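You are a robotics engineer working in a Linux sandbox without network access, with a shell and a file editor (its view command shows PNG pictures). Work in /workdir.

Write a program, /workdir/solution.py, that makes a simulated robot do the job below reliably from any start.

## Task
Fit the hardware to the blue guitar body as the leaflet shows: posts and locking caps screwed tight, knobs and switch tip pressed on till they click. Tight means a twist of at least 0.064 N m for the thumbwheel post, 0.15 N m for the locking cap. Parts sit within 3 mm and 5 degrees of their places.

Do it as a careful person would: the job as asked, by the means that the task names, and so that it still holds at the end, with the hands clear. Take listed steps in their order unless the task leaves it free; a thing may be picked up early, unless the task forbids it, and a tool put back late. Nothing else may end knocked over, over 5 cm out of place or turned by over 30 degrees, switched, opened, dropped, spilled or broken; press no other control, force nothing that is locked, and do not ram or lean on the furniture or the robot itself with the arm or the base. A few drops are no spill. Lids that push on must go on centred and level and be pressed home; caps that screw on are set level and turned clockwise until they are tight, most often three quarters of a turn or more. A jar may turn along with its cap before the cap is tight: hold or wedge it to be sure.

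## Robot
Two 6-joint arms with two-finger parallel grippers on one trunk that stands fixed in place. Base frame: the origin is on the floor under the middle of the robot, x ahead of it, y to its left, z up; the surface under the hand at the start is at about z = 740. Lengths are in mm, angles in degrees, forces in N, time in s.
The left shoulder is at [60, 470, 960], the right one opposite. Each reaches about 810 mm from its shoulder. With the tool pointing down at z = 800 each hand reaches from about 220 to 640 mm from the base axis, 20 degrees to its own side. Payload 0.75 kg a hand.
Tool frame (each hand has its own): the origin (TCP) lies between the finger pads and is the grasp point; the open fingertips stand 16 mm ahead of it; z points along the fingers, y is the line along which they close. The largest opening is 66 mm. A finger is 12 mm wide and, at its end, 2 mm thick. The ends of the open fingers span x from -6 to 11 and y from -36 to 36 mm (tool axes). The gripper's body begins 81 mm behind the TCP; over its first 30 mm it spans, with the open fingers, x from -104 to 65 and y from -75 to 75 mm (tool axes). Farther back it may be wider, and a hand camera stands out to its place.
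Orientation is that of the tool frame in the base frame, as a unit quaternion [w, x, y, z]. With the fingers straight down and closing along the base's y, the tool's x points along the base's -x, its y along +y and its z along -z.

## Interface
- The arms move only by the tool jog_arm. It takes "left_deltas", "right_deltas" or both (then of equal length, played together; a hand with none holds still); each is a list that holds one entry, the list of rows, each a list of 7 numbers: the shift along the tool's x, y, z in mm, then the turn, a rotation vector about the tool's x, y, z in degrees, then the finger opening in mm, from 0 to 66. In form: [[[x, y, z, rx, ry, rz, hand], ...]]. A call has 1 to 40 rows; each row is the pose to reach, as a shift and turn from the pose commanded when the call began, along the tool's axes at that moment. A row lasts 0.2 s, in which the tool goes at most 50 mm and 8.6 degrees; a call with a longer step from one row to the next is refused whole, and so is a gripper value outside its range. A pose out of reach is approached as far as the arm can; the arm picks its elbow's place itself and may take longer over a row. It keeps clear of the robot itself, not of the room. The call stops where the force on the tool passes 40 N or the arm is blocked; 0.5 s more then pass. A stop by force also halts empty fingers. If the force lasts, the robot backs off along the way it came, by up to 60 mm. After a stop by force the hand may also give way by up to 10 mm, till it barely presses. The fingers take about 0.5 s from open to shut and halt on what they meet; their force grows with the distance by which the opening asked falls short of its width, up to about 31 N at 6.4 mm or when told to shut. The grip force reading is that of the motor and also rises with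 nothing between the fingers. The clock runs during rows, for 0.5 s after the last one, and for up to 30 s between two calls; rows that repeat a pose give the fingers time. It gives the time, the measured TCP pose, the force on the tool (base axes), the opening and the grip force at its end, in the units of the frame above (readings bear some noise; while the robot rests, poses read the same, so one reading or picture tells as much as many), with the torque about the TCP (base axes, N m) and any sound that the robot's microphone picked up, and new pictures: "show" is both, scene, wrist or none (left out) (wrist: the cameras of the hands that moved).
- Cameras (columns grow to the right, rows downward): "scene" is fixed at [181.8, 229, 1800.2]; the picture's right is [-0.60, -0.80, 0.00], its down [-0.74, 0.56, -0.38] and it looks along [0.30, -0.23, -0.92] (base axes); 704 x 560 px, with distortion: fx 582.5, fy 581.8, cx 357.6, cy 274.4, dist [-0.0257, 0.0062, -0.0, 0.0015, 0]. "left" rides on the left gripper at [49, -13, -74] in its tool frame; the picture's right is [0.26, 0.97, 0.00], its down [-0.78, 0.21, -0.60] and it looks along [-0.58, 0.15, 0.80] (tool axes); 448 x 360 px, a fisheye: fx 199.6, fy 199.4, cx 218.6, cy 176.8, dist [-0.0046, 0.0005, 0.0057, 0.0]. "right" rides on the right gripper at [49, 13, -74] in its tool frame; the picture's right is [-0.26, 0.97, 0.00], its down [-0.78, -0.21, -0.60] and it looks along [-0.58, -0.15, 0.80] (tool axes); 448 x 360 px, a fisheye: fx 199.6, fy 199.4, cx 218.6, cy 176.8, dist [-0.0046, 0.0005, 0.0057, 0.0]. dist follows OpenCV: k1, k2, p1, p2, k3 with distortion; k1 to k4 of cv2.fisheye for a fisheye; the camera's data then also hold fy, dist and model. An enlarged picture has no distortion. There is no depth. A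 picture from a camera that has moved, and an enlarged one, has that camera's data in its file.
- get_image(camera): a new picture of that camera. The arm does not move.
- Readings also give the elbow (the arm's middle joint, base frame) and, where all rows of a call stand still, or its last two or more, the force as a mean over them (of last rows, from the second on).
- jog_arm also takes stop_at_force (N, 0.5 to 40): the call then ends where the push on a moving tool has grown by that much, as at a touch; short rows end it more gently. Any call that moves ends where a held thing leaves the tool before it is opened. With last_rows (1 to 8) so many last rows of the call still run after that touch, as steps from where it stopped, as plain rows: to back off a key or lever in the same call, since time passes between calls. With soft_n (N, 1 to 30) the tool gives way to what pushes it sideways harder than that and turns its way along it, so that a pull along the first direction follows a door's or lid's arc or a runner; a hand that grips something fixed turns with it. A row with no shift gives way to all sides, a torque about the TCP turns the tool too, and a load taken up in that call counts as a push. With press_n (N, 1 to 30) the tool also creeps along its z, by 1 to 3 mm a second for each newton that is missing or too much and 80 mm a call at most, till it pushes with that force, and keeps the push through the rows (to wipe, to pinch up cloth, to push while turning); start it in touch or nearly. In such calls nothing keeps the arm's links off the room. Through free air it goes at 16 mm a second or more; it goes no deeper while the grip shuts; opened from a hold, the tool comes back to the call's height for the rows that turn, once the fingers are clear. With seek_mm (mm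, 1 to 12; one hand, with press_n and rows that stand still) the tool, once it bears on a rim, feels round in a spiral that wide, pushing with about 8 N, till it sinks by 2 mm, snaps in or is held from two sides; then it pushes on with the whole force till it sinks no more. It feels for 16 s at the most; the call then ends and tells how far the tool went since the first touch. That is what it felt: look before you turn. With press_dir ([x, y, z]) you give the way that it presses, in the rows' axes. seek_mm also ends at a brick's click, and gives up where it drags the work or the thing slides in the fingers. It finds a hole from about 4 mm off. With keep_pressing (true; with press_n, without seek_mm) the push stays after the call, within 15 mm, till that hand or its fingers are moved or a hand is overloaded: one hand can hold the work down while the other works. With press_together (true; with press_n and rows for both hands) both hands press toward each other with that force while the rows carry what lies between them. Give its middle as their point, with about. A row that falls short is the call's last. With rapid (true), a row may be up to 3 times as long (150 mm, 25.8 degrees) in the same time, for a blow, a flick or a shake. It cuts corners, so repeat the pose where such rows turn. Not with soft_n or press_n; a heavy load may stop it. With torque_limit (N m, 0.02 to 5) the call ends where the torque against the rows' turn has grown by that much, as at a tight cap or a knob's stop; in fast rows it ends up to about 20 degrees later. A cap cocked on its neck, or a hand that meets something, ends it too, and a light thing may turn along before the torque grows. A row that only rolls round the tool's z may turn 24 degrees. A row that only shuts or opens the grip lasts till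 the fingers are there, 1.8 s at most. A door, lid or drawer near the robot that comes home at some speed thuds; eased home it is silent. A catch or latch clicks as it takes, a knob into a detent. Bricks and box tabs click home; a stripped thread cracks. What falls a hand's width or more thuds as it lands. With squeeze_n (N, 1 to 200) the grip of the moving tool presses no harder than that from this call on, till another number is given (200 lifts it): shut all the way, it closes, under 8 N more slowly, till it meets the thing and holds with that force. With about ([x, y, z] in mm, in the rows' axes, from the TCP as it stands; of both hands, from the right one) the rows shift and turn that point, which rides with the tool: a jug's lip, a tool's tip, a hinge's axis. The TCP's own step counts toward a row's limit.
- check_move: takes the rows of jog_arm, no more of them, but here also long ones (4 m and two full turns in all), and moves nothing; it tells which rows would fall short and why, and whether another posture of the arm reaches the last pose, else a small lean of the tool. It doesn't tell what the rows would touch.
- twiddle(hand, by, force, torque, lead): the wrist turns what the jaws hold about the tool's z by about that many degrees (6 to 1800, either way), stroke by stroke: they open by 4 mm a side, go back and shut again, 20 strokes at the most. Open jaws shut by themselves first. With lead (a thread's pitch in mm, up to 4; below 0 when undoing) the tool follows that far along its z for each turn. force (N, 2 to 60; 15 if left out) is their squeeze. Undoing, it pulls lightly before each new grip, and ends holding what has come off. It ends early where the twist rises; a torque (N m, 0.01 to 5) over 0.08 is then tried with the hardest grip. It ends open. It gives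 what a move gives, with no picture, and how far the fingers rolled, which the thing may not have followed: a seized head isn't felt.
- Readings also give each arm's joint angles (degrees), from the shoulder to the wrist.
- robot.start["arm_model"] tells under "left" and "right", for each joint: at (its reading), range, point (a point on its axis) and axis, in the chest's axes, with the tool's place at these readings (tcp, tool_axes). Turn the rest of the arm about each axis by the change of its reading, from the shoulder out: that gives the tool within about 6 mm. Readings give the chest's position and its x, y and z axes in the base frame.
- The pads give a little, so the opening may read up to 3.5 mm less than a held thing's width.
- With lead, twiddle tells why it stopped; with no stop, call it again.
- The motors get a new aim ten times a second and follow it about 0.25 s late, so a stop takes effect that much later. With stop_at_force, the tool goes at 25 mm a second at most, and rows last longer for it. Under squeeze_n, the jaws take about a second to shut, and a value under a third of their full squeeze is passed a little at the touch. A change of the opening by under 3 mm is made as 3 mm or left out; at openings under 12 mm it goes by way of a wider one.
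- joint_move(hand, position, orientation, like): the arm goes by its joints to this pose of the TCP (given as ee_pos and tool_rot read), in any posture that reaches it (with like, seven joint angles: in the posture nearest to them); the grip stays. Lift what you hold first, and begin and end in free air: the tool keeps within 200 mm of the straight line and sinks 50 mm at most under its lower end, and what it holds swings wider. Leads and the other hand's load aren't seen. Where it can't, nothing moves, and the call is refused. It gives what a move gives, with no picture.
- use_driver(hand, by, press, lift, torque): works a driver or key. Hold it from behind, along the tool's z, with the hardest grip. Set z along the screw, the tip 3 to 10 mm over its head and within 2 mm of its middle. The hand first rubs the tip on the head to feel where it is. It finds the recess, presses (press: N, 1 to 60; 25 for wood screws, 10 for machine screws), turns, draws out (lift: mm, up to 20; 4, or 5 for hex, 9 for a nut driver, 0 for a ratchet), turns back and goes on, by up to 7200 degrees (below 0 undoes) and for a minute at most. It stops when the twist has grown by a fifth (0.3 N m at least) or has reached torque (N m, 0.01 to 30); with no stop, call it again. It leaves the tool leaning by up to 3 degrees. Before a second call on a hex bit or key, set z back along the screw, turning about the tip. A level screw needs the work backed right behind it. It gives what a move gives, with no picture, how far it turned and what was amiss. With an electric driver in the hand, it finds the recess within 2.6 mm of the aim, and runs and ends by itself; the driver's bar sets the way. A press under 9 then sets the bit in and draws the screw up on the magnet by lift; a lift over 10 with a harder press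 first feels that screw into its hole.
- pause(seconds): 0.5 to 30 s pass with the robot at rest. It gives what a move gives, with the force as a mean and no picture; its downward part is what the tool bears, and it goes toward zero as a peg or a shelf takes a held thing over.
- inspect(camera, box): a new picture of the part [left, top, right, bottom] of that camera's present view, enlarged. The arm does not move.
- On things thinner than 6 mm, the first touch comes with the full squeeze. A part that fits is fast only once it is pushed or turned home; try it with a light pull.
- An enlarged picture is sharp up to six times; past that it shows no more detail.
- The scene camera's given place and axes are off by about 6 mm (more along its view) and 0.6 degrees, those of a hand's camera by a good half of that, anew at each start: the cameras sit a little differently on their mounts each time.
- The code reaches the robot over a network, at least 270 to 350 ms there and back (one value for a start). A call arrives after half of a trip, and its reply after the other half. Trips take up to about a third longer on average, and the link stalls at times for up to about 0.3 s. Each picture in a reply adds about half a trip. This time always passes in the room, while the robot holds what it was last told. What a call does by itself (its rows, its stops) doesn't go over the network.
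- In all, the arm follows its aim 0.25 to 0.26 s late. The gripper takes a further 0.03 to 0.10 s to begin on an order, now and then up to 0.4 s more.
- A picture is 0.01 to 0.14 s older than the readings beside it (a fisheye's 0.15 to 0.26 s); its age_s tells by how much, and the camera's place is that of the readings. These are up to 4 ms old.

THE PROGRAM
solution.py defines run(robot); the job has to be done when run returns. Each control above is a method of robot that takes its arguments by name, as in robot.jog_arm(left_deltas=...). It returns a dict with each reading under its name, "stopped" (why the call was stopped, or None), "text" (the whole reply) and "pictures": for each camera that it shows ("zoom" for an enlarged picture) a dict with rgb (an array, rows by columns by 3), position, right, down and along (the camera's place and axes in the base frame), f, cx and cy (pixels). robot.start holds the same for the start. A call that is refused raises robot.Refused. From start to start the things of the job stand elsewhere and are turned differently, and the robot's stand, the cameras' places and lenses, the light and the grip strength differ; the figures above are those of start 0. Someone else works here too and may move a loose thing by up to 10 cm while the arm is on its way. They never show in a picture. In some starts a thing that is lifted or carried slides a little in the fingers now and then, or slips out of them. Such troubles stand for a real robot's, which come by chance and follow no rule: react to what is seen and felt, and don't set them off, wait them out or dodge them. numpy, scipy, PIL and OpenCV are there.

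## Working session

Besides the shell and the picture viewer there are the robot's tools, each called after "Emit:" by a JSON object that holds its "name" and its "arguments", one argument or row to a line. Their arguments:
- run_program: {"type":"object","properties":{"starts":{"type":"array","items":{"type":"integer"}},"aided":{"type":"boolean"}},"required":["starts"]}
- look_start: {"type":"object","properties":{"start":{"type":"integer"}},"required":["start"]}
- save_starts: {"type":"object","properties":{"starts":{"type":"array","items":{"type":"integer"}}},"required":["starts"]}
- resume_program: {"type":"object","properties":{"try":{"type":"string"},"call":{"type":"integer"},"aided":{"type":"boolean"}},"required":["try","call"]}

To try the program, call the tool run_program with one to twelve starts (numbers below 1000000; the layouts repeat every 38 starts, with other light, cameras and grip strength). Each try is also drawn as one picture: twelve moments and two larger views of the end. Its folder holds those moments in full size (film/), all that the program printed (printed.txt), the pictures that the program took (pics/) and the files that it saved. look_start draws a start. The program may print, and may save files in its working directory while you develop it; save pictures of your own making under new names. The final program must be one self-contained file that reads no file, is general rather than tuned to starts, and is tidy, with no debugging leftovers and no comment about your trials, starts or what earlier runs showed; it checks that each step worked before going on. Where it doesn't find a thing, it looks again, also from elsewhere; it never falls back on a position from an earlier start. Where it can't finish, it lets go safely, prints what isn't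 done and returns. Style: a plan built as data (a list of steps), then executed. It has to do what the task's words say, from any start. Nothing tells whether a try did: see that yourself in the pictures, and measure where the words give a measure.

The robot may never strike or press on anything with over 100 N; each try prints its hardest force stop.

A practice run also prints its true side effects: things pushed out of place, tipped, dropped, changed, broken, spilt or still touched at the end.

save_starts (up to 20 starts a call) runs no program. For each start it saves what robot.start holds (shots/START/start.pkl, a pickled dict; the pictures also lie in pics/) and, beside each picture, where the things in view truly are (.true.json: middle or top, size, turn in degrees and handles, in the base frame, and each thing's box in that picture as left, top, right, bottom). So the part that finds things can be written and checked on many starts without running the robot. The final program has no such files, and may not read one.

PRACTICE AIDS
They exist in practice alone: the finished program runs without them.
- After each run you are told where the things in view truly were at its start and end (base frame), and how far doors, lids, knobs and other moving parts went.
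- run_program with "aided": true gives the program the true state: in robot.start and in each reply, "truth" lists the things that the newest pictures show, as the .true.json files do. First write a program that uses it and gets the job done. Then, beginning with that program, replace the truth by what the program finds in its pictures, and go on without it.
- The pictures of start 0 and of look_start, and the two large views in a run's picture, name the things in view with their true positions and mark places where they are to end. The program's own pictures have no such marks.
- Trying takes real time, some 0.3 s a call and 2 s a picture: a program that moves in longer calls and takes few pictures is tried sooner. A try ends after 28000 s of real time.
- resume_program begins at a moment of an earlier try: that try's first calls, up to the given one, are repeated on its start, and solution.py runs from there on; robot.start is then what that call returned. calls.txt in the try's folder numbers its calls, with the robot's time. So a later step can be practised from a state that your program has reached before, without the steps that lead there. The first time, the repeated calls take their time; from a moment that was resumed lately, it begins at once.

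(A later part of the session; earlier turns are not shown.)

```bash
cd /workdir; ls; ls runs | tail -15; for d in runs/016_*; do echo $d $(grep -c DONE $d/dev.txt) $(tail -1 $d/printed.txt | cut -c1-150); done
```

```text
all.pkl
b1.py
b2.py
b3.py
b4.py
b5.py
b6.py
b7.py
bl.py
bm.pkl
bm.py
bn.pkl
bn.py
build.py
cal.pkl
cal2.pkl
close.pkl
d.py
dev.py
e1.py
e2.py
e3.py
e4.py
e5.py
e6.py
ed.py
exp
fail1.pkl
fail2.pkl
g1.py
g10.py
g11.py
g12.py
g13.py
g14.py
g15.py
g16.py
g17.py
g18.py
g19.py
g2.py
g20.py
g21.py
g3.py
g4.py
g5.py
g6.py
g7.py
g8.py
g9.py
h1.py
h2.py
h3.py
h4.py
h5.py
h6.py
h7.py
h8.py
hops.py
jt.py
k1.py
k10.py
k2.py
k3.py
k4.py
k5.py
k6.py
k7.py
k8.py
k9.py
lg.py
lint.py
m1.py
m1.txt
m2.py
m2.txt
m3.py
m4.py
mkdata.py
mock.py
mt.py
o31.pkl
off.py
offs.pkl
outline.txt
outline0.npy
outline1.npy
outline2.npy
p1.py
pics
pk.py
rp.py
runs
s
s_014
s_015
s_016
s_before10
s_before11
s_before9
sh.py
shots
sk.py
solution.py
src
st.py
start0
t1.py
t12.py
t13.py
t14.pkl
t14.py
t15.py
t16.py
t17.py
t18.py
t19.py
t2.py
t2.txt
t20.py
t21.pkl
t21.py
t22.py
t23.py
t24.py
t25.py
t26.py
t27.py
t28.py
t29.py
t3.py
t30.py
t31.py
t32.py
t33.py
tb.py
tr.py
tr2.py
v1.py
v2.py
v3.py
v4.py
v5.py
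v6.py
v7.py
views.pkl
015_start29
015_start30
015_start31
016_start1
016_start12
016_start13
016_start30
016_start40
016_start41
016_start43
016_start49
016_start53
016_start54
016_start55
016_start57
runs/016_start1 20
runs/016_start12 20 knob at (-92, 128): it cannot be put on as it is held; setting it aside
runs/016_start13 20 knob at (-108, 72): it is not where it was; looking again
runs/016_start30 20 knob at (-108, 72): it is not where it was; looking again
runs/016_start40 20 saddle at (-5.25, 44): it is not where it was; looking again
runs/016_start41 20 saddle at (5.25, 44): it cannot be put on as it is held; setting it aside
runs/016_start43 20
runs/016_start49 20 locking cap at (-43, 92): there is no place to set it down; looking again
runs/016_start53 20
runs/016_start54 20 switch tip at (78, -144): the fingers did not get hold of it; looking again
runs/016_start55 20 saddle at (-15.75, 44): it does not go in; setting it aside
runs/016_start57 20
```

```bash
cd /workdir; cat s/k_work.py
```

```text
# ------------------------------------------------------------------- holding

FULL_SQUEEZE = 200


class Hold:
    """A part in a hand's fingers. Its seat is its pose in the tool's frame."""

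    def __init__(self, hand, kind, seat):
        self.hand, self.kind, self.seat, self.width = hand, kind, seat, hand.width

    @property
    def pose(self):
        return self.hand.tool @ self.seat

    @property
    def height(self):
        return self.pose[2, 3]

    @property
    def screen(self):
        return self.kind.screen, self.pose, 1

    @property
    def grasp(self):
        return Grasps(inverse(self.seat)[None], np.array([self.width + 1]), np.zeros(1))

    def tool_for(self, place):
        return place @ inverse(self.seat)

    def turned_from(self, seat):
        return norm(change_to(self.seat, seat)[3:])

    def view(self):
        return self.hand.zoom(ball(apply(self.pose, self.kind.middle), self.kind.radius + 8), detail=8)

    def slips(self, pivot):
        """The poses that the part may have come to by sliding or turning, or have if it is the other way up."""
        kind, place, (step, far) = self.kind, self.pose, (5, 3) if self.kind.large else (3.5, 2)
        changes = [(x * step, 0, z * step, 0, 0, 0) for x in range(-3, 4) for z in range(-2, 3) if 0 < np.hypot(x, z) <= far]
        changes += [(0, 0, 0, 0, angle, 0) for angle in (15, -15)]
        places = [pivot @ moved(np.eye(4), change) @ inverse(pivot) @ place for change in np.array(changes)]
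        waist = Z * (kind.grips[0].low + kind.grips[0].high) / 2
        return places + [place @ moved_about(np.eye(4), waist, np.r_[0, 0, 0, 180 * Y])] * kind.round

    def measure(self, rim=None, doubt=0):
        """Take the seat from a picture. If the part has landed on a rim, that level settles its distance.

        doubt: how far below the rim it may seem to be and yet be taken to rest on it.
        """
        view, shape, middle = self.view(), self.kind.shape, self.kind.middle
        place, pivot, scale = self.pose, view.tool @ pose(PINCH), scale_at(view, self.pose[:3, 3])
        same, *others = [fit([view], shape, start, spread_about(pivot, start, [1.5, 0.2, 1, 2, 4, 2]), 2.5 * scale)
                         for start in [place, *self.slips(pivot)]]
        other = best_of(found._replace(score=found.score * min(found.seen / (0.9 * same.seen + 1e-6), 1) - 0.05
                                       - 0.006 * norm(apply(found.pose, middle) - apply(place, middle))) for found in others)
        best = best_of([same, other])
        if rim is not None:
            level = rim if place[2, 3] > rim - doubt else place[2, 3]
            starts = [slid(start, view, height - start[2, 3])
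                      for start, height in ((place, level), (best.pose, level if best is same else rim))]
            resting = best_of(fit([view], shape, start, [1, 1, 0.1, 1.5, 1.5, 1.5], 1.5 * scale) for start in starts)
            near = abs(resting.pose[2, 3] - best.pose[2, 3]) < 3
            best = resting if resting.score > 0.45 and (near or resting.score > other.score - 0.05) else best
        self.seat = inverse(view.tool) @ best.pose

    def facing(self, place, obstacles):
        """Of the poses in which the part lies as in this one, the easiest for the hand; None if there is none."""
        station = Station(self.kind, place, [self.hand], self.grasp, watched=True, slack=15).check(obstacles)
        return station.best()[0] if np.isfinite(station.costs.min()) else None

    def land(self, place, height, overshoot, within):
        """Bring the part down on a place from a height, by the shoulder alone."""
        hand, point, level = self.hand, self.seat[:3, 3], place[2, 3]
        hand.settle(self.tool_for(pose(-height * hand.dip(point)) @ place), point, within)
        hand.sink(self.height - level + overshoot, point)
        if self.height > level + 0.5:
            hand.sink(self.height - level + overshoot + 1, point)

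    def lower(self, level):
        """Lower the part straight to a level, or until something stops it."""
        hand, before = self.hand, np.inf
        entry = raised(hand.tool, -self.height)
        while level + 0.5 < self.height < before - 1:
            before = self.height
            hand.move(*hand.line_to(raised(entry, max(level - 2, before - 7))), speed=0.3, free=False)

    def let_go(self, rise):
        """Open the fingers, if they are shut on something, and draw them up."""
        hand, holding = self.hand, self.hand.width > self.hand.opening + 0.8
        hand.hold = None
        hand.move(*hand.line_to(lifted(hand.tool, rise)), speed=0.6, grip=opening_for(self.width + 1) if holding else None)


class Twist:
    """A hand that turns a round part on its place, stroke by stroke: clockwise, or with a sense of -1 back."""

    def __init__(self, fitter, part, step, sense):
        self.hand, tools = best_stroke(step.kind, step.place(step.home), fitter.hands, fitter.bench.obstacles(part))
        self.sight = lambda: fitter.sight_body(self.hand, step, [(step.kind.screen, part.pose, 2)]) @ tools[::sense]
        self.width, self.squeeze, self.turned, self.strokes, self.misses = step.kind.grips[0].width, step.squeeze, 0, 0, 0
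        fitter.travel(self.hand, raised(tools[::sense][0], 16), opening=45)
        self.engage()

    def engage(self):
        """Lower the open fingers around the part."""
        hand, self.tools = self.hand, self.sight()
        hand.move(*hand.line_to(lifted(self.tools[0], 12)), grip=opening_for(self.width))
        hand.move(*hand.line_to(self.tools[0]), speed=0.4)

    def withdraw(self, **options):
        self.hand.move(*self.hand.line_to(lifted(self.hand.tool, 18)), speed=0.6, **options)

    def stroke(self, most, **options):
        """Grip, turn by at most so much, let go and come back. Tells whether the twist stopped the wrist."""
        hand, self.strokes = self.hand, self.strokes + 1
        if self.strokes % 4 == 0:
            self.tools = self.sight()
        tools = self.tools[:int(most / 5) + 1]
        hand.settle(tools[0], within=(1.3, 1.2, 4))
        start = hand.tool
        stopped = not hand.move(*map(hand.within_reach, tools[1:]), free=False, grip=0, squeeze_n=self.squeeze, **options)
        angle = norm(change_to(hand.tool, start)[3:])
        self.turned += max(angle, 5)
        if abs(hand.width + 1 - self.width) > 4:
            self.misses += 1
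            self.withdraw(grip=opening_for(hand.width + 1))
            if self.misses > 2:
                raise Trouble('the fingers keep coming off it')
            hand.move(*hand.line_to(raised(tools[0], 16)), opening=45)
            self.engage()
            return False
        back = [raised(tool, 3) for tool in tools[min(int(angle / 5), len(tools) - 2):0:-1]] + [tools[0]]
        hand.move(*map(hand.within_reach, back), grip=opening_for(self.width))
        self.misses = max(self.misses - 0.5, 0)
        return stopped


# ------------------------------------------------------------------- fitting

ATTEMPTS, HOPS = 16, 16
THREAD, SHORT = 1450, 25      # about how far the posts and caps turn until they are home, and a short stroke
PLANAR = np.array([1, 1, 0, 0, 0, 1 / 3])     # how the body may slide and turn on the mat
ASIDE = unit((-0.89, 0, -0.45))        # across the camera's line of sight to the fingertips, in the tool's frame


class Fitter(Lookout):
    """Takes parts from the bench to their places."""

    origin = spot = np.zeros(3)          # where the part in work set out from, and where it last was

    def carry_out(self, step):
        """Fit a part, with as many set-downs and new tries as that takes."""
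        part, failures, self.looks = None, 0, []
        for _ in range(ATTEMPTS):
            part = part or self.choose(step, failures)
            self.origin = self.spot = middle_of(part)
            try:
                if step.bears(part, step.seat):
                    if step.fasten(self, part, step):
                        self.bench.mate(None)
                        self.bench.fitted.append(Found(step.kind, step.place(step.home), 1))
                        return
                    part = self.examine(step)
                part = self.advance(part, step)
            except Trouble as trouble:
                print(f'{step.name}: {trouble}; looking again')
                self.empty_hands()
                part, failures = self.track_down(step), failures + 1
        raise Trouble(f'{ATTEMPTS} attempts were not enough')

    def empty_hands(self):
        """Put down whatever is still held, right where it is."""
        for hold in [hand.hold for hand in self.hands if hand.hold]:
            with contextlib.suppress(Trouble):
                hold.lower(TABLE - 30)
            hold.let_go(28)

    def choose(self, step, failures):
        """The nearest and best seen loose part for a step, or after failures each of the others in turn."""
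        grounds = sorted(HUNTING_GROUNDS, key=lambda point: norm(point - self.spot[:2]))
        for afresh in (False, True):
            if not self.bench.of_kind(step.kind):
                self.hunt(step.kind, grounds, afresh)
        parts = sorted(self.bench.of_kind(step.kind), key=lambda part: norm(middle_of(part)[:2] - step.at) - 500 * part.score)
        if not parts:
            raise Trouble(f'no {step.kind.name} is to be seen')
        return parts[failures % len(parts)]

    def track_down(self, step):
        """Look for a part that went astray: on its place if it was near there, and back along its way."""
        if norm(self.spot[:2] - step.at) < 30 + step.kind.radius:
            with contextlib.suppress(Trouble):
                return self.examine(step)
            with contextlib.suppress(Trouble):
                if (part := self.study(step.kind, apply(step.place(step.mouth), step.kind.middle), 35)) and part.kind is step.kind:
                    return part
        self.hunt(step.kind, np.linspace(self.spot, self.origin, int(norm(self.spot - self.origin) / 120) + 2))
        return None

    def advance(self, part, step):
        """Take a part one leg of its way. Gives it as it lies afterwards."""
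        kind, transfer = part.kind, plan(part, step.place(step.seat), self.hands, self.bench.obstacles(part))
        if transfer is None:
            self.bench.forget(part)
            raise Trouble('no grasp takes it to its place')
        hand, tool = transfer.hand, transfer.source @ transfer.grasp
        self.travel(hand, lifted(tool, 28), opening=max(transfer.opening, 36))
        if part.mated:
            found, tool = part, self.sight_body(hand, step, [(kind.screen, part.pose, 2)]) @ tool
        else:
            found, view = self.look_again(hand, part)
            place = nearest_alike(kind, found.pose, part.pose)
            if angle_between(place[:3, 2], part.pose[:3, 2]) > 8 or norm(change_to(place, part.pose)[3:]) > 10:
                return found
            expected = pose(part.pose[:3, 3], place[:3, :3]) if norm(middle_of(found) - middle_of(part)) < 5 else place
            tool = fit([view], kind.shape, place, [1.2, 1.2, 0.7, 0.5, 0.5, 3], 5, expected).pose @ inverse(part.pose) @ tool
        self.bench.forget(found)
        try:
            hold = self.pick(kind, transfer, tool)
            if not transfer.final:
                return self.set_down(hold, transfer.target @ transfer.grasp)
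            self.put_on(hold, step)
        except Trouble as trouble:
            self.spot = apply(hand.tool, PINCH)
            if not hand.hold:
                raise
            print(f'{step.name}: {trouble}; setting it aside')
            return self.set_aside(hand.hold)
        return self.examine(step)

    def pick(self, kind, transfer, tool):
        """Take up a part from a tool pose."""
        for hand in self.hands:
            hand.clicked = False
        hand = transfer.hand
        hand.move(*hand.line_to(lifted(tool, 14)), opening=transfer.opening)
        hand.settle(lifted(tool, 14), within=(1.2, 3, 4), tries=2)
        hand.move(*hand.line_to(tool), speed=0.4)
        if around := hand.tool[2, 3] < tool[2, 3] + 4.5:
            hand.settle(tool)
            hand.grip(0, squeeze_n=FULL_SQUEEZE)
        seat = pose((apply(inverse(hand.tool), apply(tool, PINCH)) - PINCH) * [1, 0, 1]) @ inverse(transfer.grasp)
        hand.hold = hold = Hold(hand, kind, seat)
        if not (around and -2.2 < hand.width + 1 - transfer.width < 4):
            hand.setbacks.append((kind, tool))
            hold.let_go(25)
            raise Trouble('the fingers did not get hold of it')
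        hand.move(*hand.line_to(raised(hand.tool, 25)), speed=0.6)
        hold.measure()
        return hold

    def set_down(self, hold, tool):
        """Put a held part down from about this tool pose. Gives it as it lies then."""
        hand, kind = hold.hand, hold.kind
        tool = raised(tool, rise_to_rest(kind, tool @ hold.seat))
        self.travel(hand, raised(tool, 14))
        hand.move(*hand.line_to(raised(tool, 2)), speed=0.4)
        hand.sink(hand.tool[2, 3] - tool[2, 3] + 2.5, hold.seat[:3, 3])
        place = hold.pose
        hold.let_go(28)
        return self.look_again(hand, Found(kind, place, 0))[0]

    def set_aside(self, hold):
        """Put a held part down where that is easiest with the grasp that it has."""
        obstacles = self.bench.obstacles()
        stations = resting_stations(hold.kind, hold.kind.steady_rests, obstacles, [hold.hand], hold.grasp)
        stations = [station for station in stations if np.isfinite(station.check(obstacles).costs.min())]
        if not stations:
            raise Trouble('there is no place to set it down')
        place = min(stations, key=lambda station: station.costs.min()).best()[0]
        self.spot = place[:3, 3]
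        return self.set_down(hold, hold.tool_for(place))

    def sight_body(self, hand, step, screens=()):
        """How the body is shifted as the hand's camera sees it, which makes up for the arm's errors.

        If the body itself has slid on the mat, the frame goes along with it.
        """
        def match(start, slide, reach):
            spread = spread_about(pose(view.eye), np.eye(4), [1, 1, 1, 0.2, 0.2, 0.2]) + np.diag(slide * PLANAR) ** 2
            return fit([view], LANDMARKS, start, spread, reach)

        view = hand.zoom(ball(step.place(0)[:3, 3], 110), [*screens, *self.bench.screens()])
        found = match(np.eye(4), 1, 9)
        if found.score < 0.65:
            wide = best_of(match(pose((x, y, 0)), 8, 24) for x, y in itertools.product((0, 12, -12), repeat=2))
            found = wide if wide.score > found.score + 0.05 else found
        slide = change_to(found.pose, np.eye(4)) * (PLANAR > 0)
        if found.score > 0.55 and norm(slide[PLANAR > 0] / PLANAR[PLANAR > 0]) > 4:
            self.reframe(inverse(moved(np.eye(4), slide)))
            return inverse(moved(np.eye(4), slide)) @ found.pose
        return found.pose if found.score > 0.4 else np.eye(4)

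    def reframe(self, change):
        """Carry the hands and what lies beside the body over into a changed frame."""
        for model in [hand.model for hand in self.hands]:
            model.nominal = pose(-model.errors[model.SHIFT]) @ change @ model.shoulder
        self.bench.loose = [part if GROUND.at(middle_of(part)) > MAT / 2 else part._replace(pose=change @ part.pose)
                            for part in self.bench.loose]
        self.bench.leaflet = change @ self.bench.leaflet

    def sight_mate(self, hand, step, shift, screens):
        """The shift, as the thing that a step's part goes on bears it out."""
        shape, nominal, members = step.mate
        points = apply(nominal, shape.points * 1.3)
        view = hand.zoom(points[norm(points[:, :2] - step.at, axis=1) < step.kind.radius + 24],
                         [*screens, *self.bench.screens(members)], detail=6)
        found = fit([view], shape, shift @ nominal, [0.5, 0.5, 0.15, 0.1, 0.1, 0.5], 1.2 * scale_at(view, nominal[:3, 3]))
        return found.pose @ inverse(nominal) if found.seen > 12 and found.score > 0.3 else shift

    def put_on(self, hold, step):
        """Take a held part to its place, put it on and let go."""
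        hand = hold.hand
        for _ in range(2):
            place = hold.facing(step.place(step.seat), self.bench.obstacles())
            if place is None:
                raise Trouble('it cannot be put on as it is held')
            mouth, before = raised(place, step.mouth - step.seat), hold.seat
            self.travel(hand, self.hover(step, hold.tool_for(mouth)))
            hold.measure()
            if hold.turned_from(before) < 8:
                break
        else:
            raise Trouble('it keeps turning in the fingers')
        shift = self.sight_mate(hand, step, self.sight_body(hand, step, [hold.screen]), [hold.screen])
        self.insert(hold, step, mouth, shift)
        self.spot = hold.pose[:3, 3]
        hold.let_go(14)
        self.bench.mate(Found(step.kind, step.place(step.seat), 1, True))

    def hover(self, step, tool):
        """A pose above and beside a tool pose at the mouth, from which the camera sees past the part."""
        aside, height = tool[:3, :3] @ ASIDE, max(14, 30 - step.mouth)
        return pose(Z * height + aside * [1, 1, 0] * max(min(step.kind.radius, 26) + 4 - height * aside[2], 0)) @ tool

    def insert(self, hold, step, mouth, shift):
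        """Lower a part onto its mate. Each landing on the rim rules out a patch of where the opening may be.

        A small part first touches the rim on purpose, which tells how far it is from the camera.
        """
        hand, level, seat = hold.hand, (shift @ mouth)[2, 3], hold.seat
        offsets = np.mgrid[-2:2:41j, -2:2:41j, 0:1].reshape(3, -1).T
        odds = (1 + (norm(offsets, axis=1) / 0.7) ** 2) ** -2
        first = hold.tool_for(shift @ mouth @ pose(Y * step.rim))
        hand.move(*hand.line_to(raised(first, 14))[:-1], hand.within_reach(raised(first, 4)), speed=0.4)
        if step.rim:
            hold.land(shift @ mouth @ pose(Y * step.rim), 4, 6.5, (0.6, 1.5, 3))
            hold.measure(level, 4.5)
            shift = self.sight_mate(hand, step, shift, [hold.screen])
        for _ in range(HOPS):
            if hold.height < level - 1:
                hand.move(*hand.line_to(raised(hand.tool, level - hold.height + 3)), speed=0.3, free=False)
            if hold.turned_from(seat) > 15:
                break
            best = offsets[cv2.GaussianBlur(odds.reshape(41, 41), (0, 0), 10 * step.play).argmax()]
            hold.land(pose(best) @ shift @ mouth, 3.3, 4.5, (step.play, 1.2, min(60 * step.play / step.kind.radius, 1.5)))
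            if hold.height < level - 0.6 and self.sinks_in(hold, step, shift @ mouth):
                return
            hold.measure(level, 0.3 if step.rim else 2)
            shift = self.sight_mate(hand, step, shift, [hold.screen])
            tried = (hold.pose - shift @ mouth)[:3, 3] * [1, 1, 0]
            odds *= 1 - 0.85 * ramp(abs(offsets - tried).max(axis=1), step.play + 0.2, step.play - 0.1)
        hand.setbacks.append((step.kind, hand.tool))
        hand.move(*hand.line_to(raised(hand.tool, level - hold.height + 15)), speed=0.5)
        raise Trouble('it does not go in')

    def sinks_in(self, hold, step, mouth):
        """Take a part on down from the mouth. Tells whether it went in."""
        depth = step.mouth - step.seat
        if step.snug:
            hold.hand.bear_down((6, 10, 14, 18, 22), hold.seat[:3, 3], depth + 2)
        else:
            hold.lower(mouth[2, 3] - depth)
        way = (hold.pose - mouth)[:3, 3]
        return hold.hand.clicked or (-way[2] > (2 if step.snug else 0.6 * depth)
                                     and norm(way[:2]) < np.clip(0.45 * step.kind.radius, 3.5, 7))

    def sight_place(self, step):
        """A slanting view of a step's place, its camera set right by the body's landmarks."""
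        kind, place = step.kind, step.place(step.seat)
        hand = self.look_at(apply(place, kind.middle), 125 + kind.radius / 2, 48)
        shift = self.sight_body(hand, step, [(kind.screen, place, 3)])
        view = hand.zoom(ball(apply(shift @ place, kind.middle), kind.radius + 14),
                         [(BODY_BLOCK, np.eye(4), 0), *self.bench.screens()], detail=6)
        view.camera = inverse(shift) @ view.camera
        return view

    def examine(self, step):
        """See how a part sits on its place, from up to three sides if it does not sit well. Gives the part."""
        kind, views = step.kind, []
        levels = np.linspace(step.home, step.mouth, int(step.mouth - step.home) // 3 + 2)
        starts = [step.place(level) for level in levels]
        slants = [step.place((step.seat + step.mouth) / 2) @ moved_about(np.eye(4), kind.middle / 2, np.r_[0, 0, 0, angle * axis])
                  for axis in (X, -X, Y, -Y) for angle in (10, 30, 55, 85)]
        while len(views) < 3:
            views.append(self.sight_place(step))
            reach = 2 * scale_at(views[0], starts[0][:3, 3])
            fits = [fit(views, kind.shape, start, [0.4, 0.4, 1.5, 1.5, 1.5, 1], reach) for start in starts]
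            if len(views) == 3:
                fits += [fit(views, kind.shape, start, [2, 2, 2, 7, 7, 3.5], 2 * reach) for start in starts[-1:] + slants]
            best = max(fits, key=lambda found: found.score - 0.005 * abs(found.pose[2, 3] - step.seat))
            part = Found(kind, best.pose, best.score, True)
            if part.score > 0.45 and step.bears(part, step.seat):
                break
        if self.bench.mate(part if part.score > 0.4 else None) is None:
            raise Trouble('it is not on its place')
        return part

    # The ways to fasten a part that sits on its mate. Each tells whether it is fast.

    def lay(self, part, step):
        return True

    def press(self, part, step):
        """Press a part on with the shut fingertips until it clicks."""
        for aside in (0 * X, 0 * X, X, -X):
            if any(hand.clicked for hand in self.hands):
                break
            part = self.examine(step) if aside.any() else part
            top = apply(part.pose, 2 * step.kind.middle)
            hand, tool = best_press(top, self.hands, self.bench.obstacles(part), self.idle())
            tip = apply(inverse(tool), top)
            self.travel(hand, raised(tool, 14), opening=45)
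            touch = self.sight_body(hand, step, [(step.kind.screen, part.pose, 2)]) @ tool @ pose(2 * aside)
            hand.move(*hand.line_to(pose(-3 * hand.dip(tip)) @ touch), speed=0.4, grip=0, squeeze_n=FULL_SQUEEZE)
            hand.settle(pose(-3 * hand.dip(tip)) @ touch, tip, (0.6, 1.5, 5))
            hand.sink(8, tip)
            hand.bear_down((13, 18, 23, 28), tip, part.pose[2, 3] - step.home + 4)
            hand.move(*hand.line_to(raised(hand.tool, 14)), speed=0.6)
        return any(hand.clicked for hand in self.hands)

    def screw(self, part, step):
        """Screw a part home and tight. If that fails, undo it so that it can be set anew."""
        for _ in range(3):
            if self.tighten(part, step):
                return True
            part = self.examine(step)
        twist = Twist(self, part, step, -1)
        while twist.turned < 1.2 * THREAD:
            twist.stroke(180)
        twist.withdraw()
        return False

    def tighten(self, part, step):
        """Turn a part until its twist keeps stopping the wrist and then, if it is home, until the fingers slip.

        Near the thread's end the strokes are short, since fingers that slip for long work their way off.
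        """
        twist, stops, home = Twist(self, part, step, 1), 0, step.bears(part, step.home)
        while twist.turned < 1.4 * THREAD and stops < 3:
            stopped = twist.stroke(SHORT if stops else max(0.93 * THREAD - twist.turned, SHORT), torque_limit=0.08)
            stops = stops + 1 if stopped else max(stops - 0.5, 0)
        if home := home or (stops >= 3 and twist.turned > 0.8 * THREAD):
            for _ in range(3):
                twist.stroke(SHORT)
        twist.withdraw()
        return home


# ------------------------------------------------------------------- the plan

class Step(namedtuple('Step', 'kind at mouth seat home play rim mate fasten squeeze snug', defaults=[FULL_SQUEEZE, False])):
    """A part and its place.

    mouth, seat, home: the heights of its underside where it meets its mate, is let go, and is fastened.
    play: how far off it may be and still go in. rim: how far off it lands squarely on the rim.
    mate: what it goes on. squeeze: the grip for turning it. snug: whether it has to be pushed on while held.
    """

    @property
    def name(self):
        return f'{self.kind.name} at ({self.at[0]:g}, {self.at[1]:g})'

    def place(self, level):
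        return pose((*self.at, level))

    def bears(self, part, level):
        """Whether a part sits squarely on this place, at the level or below."""
        slack = self.mouth - self.seat if self.snug else 2.4
        return (part.mated and part.pose[2, 3] < level + slack and norm(part.pose[:2, 3] - self.at) < 2.5
                and angle_between(part.pose[:3, 2], Z) < (4 if self.kind.large else 6))


def on(shape, at, level=0, pair=False):
    """A mate: its shape, its pose, and the shapes that it is made of."""
    return joined((shape, 0, [(43, 0), (-43, 0)])) if pair else shape, pose((*at, level)), [shape]


def on_bridge(pocket):
    """The bridge as a mate, with the saddles that are put in before the one for this pocket."""
    groups = (BRIDGE.shape, 0, [(0, 0)]), (SADDLE.shape, 7.8, [(x, 0) for x in POCKETS if x > pocket])
    return joined(*groups), pose((0, 44, 6.2)), [BRIDGE.shape, SADDLE.shape]


PLAN = [
    Step(BLACK_PICKUP, CAVITIES[0], 0, -16, -16, 0.4, 0, on(CAVITY, CAVITIES[0]), Fitter.lay),
    Step(CREAM_PICKUP, CAVITIES[1], 0, -16, -16, 0.4, 0, on(CAVITY, CAVITIES[1]), Fitter.lay),
    Step(RING, CAVITIES[0], 10, 0, 0, 0.4, 0, on(BLACK_PICKUP.shape, CAVITIES[0], -16), Fitter.lay),
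    Step(RING, CAVITIES[1], 10, 0, 0, 0.4, 0, on(CREAM_PICKUP.shape, CAVITIES[1], -16), Fitter.lay),
    *[Step(POST, at, 0.15, -6.2, -9.7, 0.5, 5, on(BUSHING, at), Fitter.screw, squeeze=24) for at in BUSHINGS],
    Step(BRIDGE, (0, 44), 17.3, 6.2, 6.2, 0.5, 0, on(POST.shape, (0, 44), -9.7, pair=True), Fitter.lay),
    *[Step(SADDLE, (x, 44), 18, 14, 14, 0.3, 5.5, on_bridge(x), Fitter.lay) for x in POCKETS[::-1]],
    Step(TAILPIECE, (0, 92), 22.6, 2, 2, 0.4, 0, on(STUD, (0, 92), pair=True), Fitter.lay),
    *[Step(CAP, at, 22.6, 19.3, 14.8, 0.5, 6.5, on(STUD, at), Fitter.screw) for at in STUDS],
    *[Step(KNOB, at, 15.4, 4.7, 2.3, 0.6, 0, on(POT, at), Fitter.press) for at in POTS],
    Step(TIP, SWITCH, 15, 4.8, 4.8, 0.6, 3, on(LEVER, SWITCH), Fitter.press, snug=True),
]


def run(robot):
    fitter, remaining = Fitter(robot), list(PLAN)
    try:
        fitter.prepare()
        while remaining:
            fitter.carry_out(remaining[0])
            remaining.pop(0)
    except Trouble as trouble:
        print(f'Stopped: {trouble}. Not done: ' + ', '.join(step.name for step in remaining))
    with contextlib.suppress(Trouble):
        fitter.empty_hands()
        for hand in list(fitter.out):
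            fitter.park(hand)
```

```bash
cd /workdir; grep DONE runs/016_start57/dev.txt | tail -3; tail -5 runs/016_start57/dev.txt | cut -c1-200; cat exp/x5.py; for d in runs/016_*; do echo == $d; grep CHECK $d/dev.txt | cut -c1-200; done
```

```text
[1600 3570] DONE 17 60 s
[1638 3649] DONE 18 80 s
    try: _carry(self, step); say('DONE', k, '%.0f s' % (Rec.t - t))
    if Rec.t > LIMIT: raise RuntimeError('late')
                      ^^^^^^^^^^^^^^^^^^^^^^^^^^
RuntimeError: late

[1638 3649] END cpu 169.721479007
LIMIT = 3600
NEEDS = {2: [0], 3: [1], 6: [4, 5], **{k: [6] for k in range(7, 13)}, 14: [13], 15: [13]}
_carry, _advance, FAILED = Fitter.carry_out, Fitter.advance, set()
def carry_out(self, step):
    k = next(i for i, p in enumerate(PLAN) if p is step); t = Rec.t
    if FAILED & set(NEEDS.get(k, [])): return FAILED.add(k)
    say('STEP', k, step.name, 'known', ''.join(sorted(p.kind.name.split()[-1][0] for p in self.bench.loose)))
    lenses = [h.lens for h in self.hands]
    for h in self.hands: h.lens.slope = h.lens.rgb = None; h.reply = {**h.reply, 'pictures': {}}
    checkpoint(self, k)
    try: _carry(self, step); say('DONE', k, '%.0f s' % (Rec.t - t))
    except Trouble as e: print('FAILED', k, e); FAILED.add(k); self.empty_hands(); self.bench.mate(None)
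def advance(self, *a):
    if Rec.t > LIMIT: raise RuntimeError('late')
    return _advance(self, *a)
Fitter.carry_out, Fitter.advance, ATTEMPTS = carry_out, advance, 10
_run = run
def run(robot):
    robot = Rec(robot); t0 = time.process_time()
    try: _run(robot)
    except Exception: say(traceback.format_exc()); _print(traceback.format_exc()[-200:])
    say('END cpu', time.process_time() - t0)
== runs/016_start1
[327 760]   CHECK 0.1
[427 1061]   CHECK 0.1
[909 2026]   CHECK 0.18
[1022 2357]   CHECK 0.22
== runs/016_start12
[346 821]   CHECK 0.07
[471 1154]   CHECK 0.1
[1177 2530]   CHECK 0.18
[1392 3029]   CHECK 0.18
== runs/016_start13
[470 1089]   CHECK 0.1
[558 1354]   CHECK 0.1
[1112 2428]   CHECK 0.15
[1214 2738]   CHECK 0.18
== runs/016_start30
[311 754]   CHECK 0.1
[426 1075]   CHECK 0.1
[867 2033]   CHECK 0.15
[970 2345]   CHECK 0.15
== runs/016_start40
[452 1134]   CHECK 0.1
[543 1410]   CHECK 0.1
[1071 2544]   CHECK 0.15
[1178 2862]   CHECK 0.18
== runs/016_start41
[507 1074]   CHECK 0.1
[599 1341]   CHECK 0.1
[1220 2571]   CHECK 0.22
[1324 2878]   CHECK 0.18
== runs/016_start43
[321 786]   CHECK 0.07
[434 1114]   CHECK 0.1
[851 2038]   CHECK 0.12
[959 2355]   CHECK 0.18
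== runs/016_start49
[353 823]   CHECK 0.07
[508 1242]   CHECK 0.1
[931 2107]   CHECK 0.18
[1376 2976]   CHECK 0.18
== runs/016_start53
[328 772]   CHECK 0.1
[431 1066]   CHECK 0.1
[815 1884]   CHECK 0.12
[928 2212]   CHECK 0.18
== runs/016_start54
[287 685]   CHECK 0.1
[380 970]   CHECK 0.1
[736 1761]   CHECK 0.18
[842 2084]   CHECK 0.18
== runs/016_start55
[370 878]   CHECK 0.1
[565 1355]   CHECK 0.1
[1158 2487]   CHECK 0.12
[1286 2841]   CHECK 0.22
== runs/016_start57
[445 1081]   CHECK 0.1
[586 1464]   CHECK 0.07
[1367 3014]   CHECK 0.18
[1535 3446]   CHECK 0.15
```

```bash
cd /workdir; for d in runs/016_*; do echo == $d; cat $d/printed.txt | cut -c1-170; done
```

```text
== runs/016_start1
== runs/016_start12
thumbwheel post at (43, 44): it cannot be put on as it is held; setting it aside
bridge at (0, 44): it is not where it was; looking again
saddle at (5.25, 44): it does not go in; setting it aside
saddle at (5.25, 44): it is not where it was; looking again
locking cap at (43, 92): it is not where it was; looking again
knob at (-92, 128): the fingers did not get hold of it; looking again
knob at (-92, 128): it cannot be put on as it is held; setting it aside
== runs/016_start13
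cream pickup at (0, -88): it is not where it was; looking again
cream pickup at (0, -88): it cannot be put on as it is held; setting it aside
pickup ring at (0, -88): it slipped out of the fingers; looking again
thumbwheel post at (43, 44): the fingers did not get hold of it; looking again
saddle at (-26.25, 44): it cannot be put on as it is held; setting it aside
locking cap at (43, 92): it slipped out of the fingers; looking again
knob at (-108, 72): it is not where it was; looking again
== runs/016_start30
thumbwheel post at (43, 44): it cannot be put on as it is held; setting it aside
knob at (-108, 72): it is not where it was; looking again
== runs/016_start40
cream pickup at (0, -88): it is not where it was; looking again
thumbwheel post at (43, 44): no grasp takes it to its place; looking again
saddle at (-5.25, 44): it is not where it was; looking again
== runs/016_start41
thumbwheel post at (43, 44): it does not go in; setting it aside
saddle at (5.25, 44): it cannot be put on as it is held; setting it aside
== runs/016_start43
== runs/016_start49
cream pickup at (0, -88): it slipped out of the fingers; looking again
thumbwheel post at (-43, 44): it is not where it was; looking again
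locking cap at (-43, 92): it does not go in; setting it aside
locking cap at (-43, 92): it does not go in; setting it aside
locking cap at (-43, 92): it cannot be put on as it is held; setting it aside
locking cap at (-43, 92): there is no place to set it down; looking again
== runs/016_start53
== runs/016_start54
bridge at (0, 44): it cannot be put on as it is held; setting it aside
switch tip at (78, -144): the fingers did not get hold of it; looking again
== runs/016_start55
thumbwheel post at (43, 44): it is not where it was; looking again
thumbwheel post at (43, 44): it is not where it was; looking again
thumbwheel post at (-43, 44): it does not go in; setting it aside
thumbwheel post at (-43, 44): it is not where it was; looking again
saddle at (-15.75, 44): it does not go in; setting it aside
== runs/016_start57
black pickup at (0, 0): it cannot be put on as it is held; setting it aside
cream pickup at (0, -88): it is not where it was; looking again
thumbwheel post at (43, 44): it cannot be put on as it is held; setting it aside
saddle at (15.75, 44): it is not where it was; looking again
saddle at (15.75, 44): it does not go in; setting it aside
saddle at (5.25, 44): it is not where it was; looking again
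saddle at (5.25, 44): it does not go in; setting it aside
saddle at (5.25, 44): it is not where it was; looking again
tailpiece at (0, 92): no grasp takes it to its place; looking again
locking cap at (-43, 92): it is not where it was; looking again
ut
    part = self.advance(part, step)
  File "solution.py", line 2471, in advance
    if Rec.t > LIMIT: raise RuntimeError('late')
                      ^^^^^^^^^^^^^^^^^^^^^^^^^^
RuntimeError: late
```

```bash
cd /workdir; cat exp/rec.py; cat t29.py
```

```text
import pickle, time, os, sys, traceback
np.set_printoptions(precision=2, suppress=True, linewidth=200)
class Rec:
    n = 0; t = 0.0; truth = None
    def __init__(s, robot, first=0):
        s.robot = robot; s.start = robot.start; s.Refused = robot.Refused; Rec.n = first
        s.f = open('log.pkl', 'wb') if type(robot).__name__ != 'Replay' else None
        s.keep('start', {}, robot.start)
    def keep(s, name, k, r):
        Rec.t = r.get('time', Rec.t); Rec.truth = r.get('truth', Rec.truth)
        if s.f:
            r = dict(r); r['pictures'] = {c: {**p, 'rgb': None} for c, p in r.get('pictures', {}).items()}
            pickle.dump((Rec.n, name, k, r), s.f); s.f.flush()
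    def __getattr__(s, name):
        def call(**k):
            r = getattr(s.robot, name)(**k); Rec.n += 1; s.keep(name, k, r)
            if r.get('stopped'): say('STOPPED', r['stopped'])
            for line in r.get('text', '').splitlines():
                if 'sound' in line or 'heard' in line or 'click' in line: say('SOUND', line)
            return r
        return call
def say(*a):
    with open('dev.txt', 'a') as f: print('[%d %.0f]' % (Rec.n, Rec.t), *a, file=f)
def which(robot):
    for s in range(20):
        st = pickle.load(open(f'/workdir/shots/{s}/start.pkl', 'rb'))
        if np.allclose(st['pictures']['scene']['position'], robot.start['pictures']['scene']['position'], atol=.5): return s
class _P(pickle.Pickler):
    def persistent_id(s, o):
        if isinstance(o, Rec): return 'robot'
        if isinstance(o, (type, Kind, Shape)):
            for k, v in globals().items():
                if v is o: return k
def checkpoint(fitter, tag):
    with open(f'state_{Rec.n}_{tag}.pkl', 'wb') as f: _P(f).dump(fitter)
def restore(path, robot):
    class U(pickle.Unpickler):
        def persistent_load(s, k): return robot if k == 'robot' else globals()[k]
    return U(open(path, 'rb')).load()
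def brief(p): return '%s %s t%.0f h%.0f sc%.2f' % (p.kind.name, middle_of(p).round(1), angle_between(p.pose[:3, 2], Z), bearing(p.pose[:3, 0 if abs(p.pose[2, 2]) > .9 else 2]), p.score)
def wrap(owner, name, after=None, before=None):
    space = owner if isinstance(owner, dict) else None
    f = space[name] if space else getattr(owner, name)
    def g(*a, **k):
        b = before(*a, **k) if before else None
        r = f(*a, **k)
        if after: after(r, b, *a, **k)
        return r
    space.__setitem__(name, g) if space else setattr(owner, name, g)
G = globals(); LAST = {'fits': []}
wrap(G, 'fit', lambda r, b, *a, **k: (LAST.update(fit=r, views=a[0]), LAST['fits'].append(r), LAST['fits'].__delitem__(slice(1, -12))))
wrap(G, 'find_parts', lambda r, b, *a, **k: [say('  found', brief(p)) for p in r])
wrap(G, 'find_leaflet', lambda r, b, *a: say('leaflet', r[0][:2, 3], bearing(r[0][:, 0]).round(), round(r[1], 2)))
def lean(T): return '%.0f' % (angle_between(T[:3, 2], -Z) * np.sign(T[2, 0] * -1 + 1e-9))
wrap(G, 'plan', lambda r, b, p, *a: say('plan', brief(p), 'NONE') if r is None else say('plan', brief(p), 'w', r.width, r.hand.side, 'final' if r.final else 'via %s' % brief(p._replace(pose=r.target)), 'lean', lean(r.source @ r.grasp), lean(r.target @ r.grasp), 'tips', apply(r.grasp, PINCH), 'open', r.opening))
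wrap(G, 'best_stroke', lambda r, b, *a: say('stroke', r[0].side, 5 * len(r[1]) - 5, 'lean', lean(r[1][0]), 'tips', apply(r[1][0], PINCH)))
wrap(Lookout, 'calibrate', lambda r, b, s, h: say('calibrated', h.side, len(r), h.model.errors, 'tint %.2f level %.0f' % h.light))
wrap(Lookout, 'look_again', lambda r, b, s, h, p: say('  again', brief(r[0]), middle_of(r[0]) - middle_of(p)))
for _n in ('measure',):
    wrap(Hold, _n, lambda r, b, s, *a, n=_n: say(' ', n, *np.round(a, 1), change_to(s.seat, b), 'sc %.2f last %.2f' % (LAST['fits'][0].score, LAST['fits'][-1].score), 'y %.2f' % apply(s.seat, s.kind.middle)[1], 'w', s.hand.width), lambda s, *a: (LAST.update(fits=[]), s.seat)[1])
wrap(Fitter, 'sight_body', lambda r, b, s, h, st, *a: say('  body', change_to(r @ st.place(0), st.place(0)), 'sc %.2f seen %.0f' % (LAST['fits'][0].score, LAST['fits'][0].seen)), lambda *a: LAST.update(fits=[]))
wrap(Fitter, 'sight_mate', lambda r, b, s, h, st, sh, *a: say('  mate', change_to(r @ st.place(0), sh @ st.place(0)), 'sc %.2f seen %.0f' % (LAST['fit'].score, LAST['fit'].seen)))
wrap(Fitter, 'examine', lambda r, b, s, st: say('  examine', st.name, change_to(r.pose, st.place(0)), 'sc %.2f views %d' % (r.score, len(LAST['views'])), 'BEARS' if st.bears(r, st.seat) else 'PERCHED'))
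wrap(Fitter, 'sight_place', lambda r, b, s, st: say('  sighted', s.out[0].side, 'slant %.0f bearing %.0f dist %.0f' % (angle_between(r.eye - st.place(st.seat)[:3, 3], Z), bearing(r.eye - st.place(0)[:3, 3]), norm(r.eye - st.place(st.seat)[:3, 3]))))
wrap(Twist, 'stroke', lambda r, b, s, most, **k: (setattr(s, 'last', k), say('  turn %.0f' % (s.turned - b[0]), 'STOP' if r else '', 'wary' if 'torque_limit' in k else '', 'MISS' * (s.misses > b[1]), 'of %.0f' % most, k.get('torque_limit', ''))), lambda s, *a, **k: (s.turned, s.misses))
wrap(Twist, 'withdraw', None, lambda s, **k: (not k and s.last == {} and s.strokes < 60 and s.tools is not None and getattr(s, 'sense', 1)) and say('  CHECK', next((lim for lim in ((0.34, 0.27, 0.22, 0.18, 0.15, 0.12) if s.squeeze > 100 else (0.1, 0.07)) if s.misses < 1 and s.stroke(25, torque_limit=lim)), False)))
wrap(Fitter, 'tighten', lambda r, b, s, *a: say('  twisted', r))
wrap(Fitter, 'reframe', lambda r, b, s, c: say('  REFRAME', change_to(c, np.eye(4))))
wrap(Lookout, 'study', lambda r, b, s, k, p, reach: say('  study', k.name, p, reach, '->', r and brief(r), LAST.pop('tri', '')))
wrap(G, 'triangulated', lambda r, b, g, v: LAST.setdefault('tri', []).append(r and '%s %.2f>%.2f' % (r.kind.name, g[0].score, r.score)))
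wrap(Fitter, 'sinks_in', lambda r, b, s, hold, st, mouth: say('  sinks', r, change_to(hold.pose, mouth)))
wrap(Hand, 'settle', lambda r, b, h, T, point=PINCH, *a, **k: say('  settle', b[0], '->', apply(h.tool, point) - apply(T, point), change_to(h.tool, T)[3:], Rec.n - b[1], 'calls'), lambda h, T, point=PINCH, *a, **k: (apply(h.tool, point) - apply(T, point), Rec.n))
wrap(Hand, 'sink', lambda r, b, h, d, p: say('  sink %.1f' % d, b, '->', apply(h.tool, p), 'F', h.reply[h.side + '_ft_force']), lambda h, d, p: apply(h.tool, p))
wrap(Fitter, 'insert', lambda r, b, s, hold, st, mouth, sh: say('  inserted', change_to(hold.pose, sh @ mouth), 'z %.1f' % hold.height))
wrap(Hand, 'push', lambda r, b, h, F, p, q: say('  push', F[-1], h.joints - q, apply(h.tool, p), 'F', h.reply.get(h.side + '_mean force'), h.clicked))
wrap(Hold, 'lower', lambda r, b, s, level: say('  lowered %.1f' % level, s.pose[:3, 3], 'F', s.hand.reply[s.hand.side + '_ft_force']))
wrap(Lookout, 'hunt', lambda r, b, s, k, *p: say('  hunted', k.name, len(s.bench.of_kind(k))))
wrap(G, 'best_press', lambda r, b, *a: say('press', r[0].side, 'lean', lean(r[1])))
def near(name): return [t[1:] for t in truths(name) if abs(t[1][1] + 50) < 190 and t[1][2] > 775]
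_print = print
def print(*a, **k): _print(*a, **k); k or say('PRINT', *a)
def truths(name=None):
    return [(t['name'], t['centre'], t.get('tilt'), t.get('yaw')) for t in (Rec.truth or []) if name is None or name in t['name']]
def _name(o): return next((k for k, v in G.items() if v is o), None)
def _fit(r, b, views, shape, start, *a, **k):
    who = sys._getframe(2).f_code.co_name
    who = who if who != 'g' else sys._getframe(3).f_code.co_name
    if who not in ('refine', 'calibrate', 'borne_out', 'loose_guesses') and sys._getframe(3).f_code.co_name != 'borne_out' and not hasattr(G.get('ROBOT'), 'replay_only'):
        name = next((_name(k) + '.shape' for k in KINDS if k.shape is shape), None) or _name(shape) or next(('PLAN[%d].mate[0]' % i for i, s in enumerate(PLAN) if s.mate[0] is shape), '?')
        with open('fits.pkl', 'ab') as f: pickle.dump((Rec.n, who, name, start, a, tuple(r)), f)
wrap(G, 'fit', _fit)
def _place(v, b, s, st):
    with open('places.pkl', 'ab') as f: pickle.dump((Rec.n, next(i for i, p in enumerate(PLAN) if p.name == st.name), v.camera), f)
wrap(Fitter, 'sight_place', _place)
def _view(v, b, h, picture, screens):
    with open('seen.pkl', 'ab') as f:
        pickle.dump((Rec.n, h.side, v.camera, v.tool, tuple(v.light), h.width, h.opening, [(next((_name(k) + '.screen' for k in KINDS if k.screen is sh), None) or _name(sh), T, m) for sh, T, m in screens], len(v.rgb)), f)
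wrap(Hand, 'view_of', _view)
from off import *
import re
for run in sorted(glob.glob('runs/01[45]_start*')):
    L=stream(run+'/log.pkl'); D={r[0]:r for r in L}; out=[]
    for l in open(run+'/dev.txt'):
        if 'STEP' in l: k=int(l.split('STEP')[1].split()[0])
        if 'stroke' in l: side=l.split('stroke')[1].split()[0]; ln=l.split('lean')[1].split()[0]
        if 'CHECK' in l:
            n=int(re.match(r'\[(\d+)',l)[1]); G=[r for r in L if n-14<r[0]<=n and r[1]=='jog_arm' and 'squeeze_n' in r[2]]
            free=[r for r in G if 'torque_limit' not in r[2]]
            out.append('%d l%s %s F%.0f w%.1f Tz %s'%(k,ln,l.split()[-1][0],G[-1][3][side+'_finger_force'],G[-1][3][side+'_grip_width'],' '.join('%.2f'%r[3][side+'_ft_torque'][2] for r in free+G[-1:])))
    print(run[5:],' | '.join(out))
```

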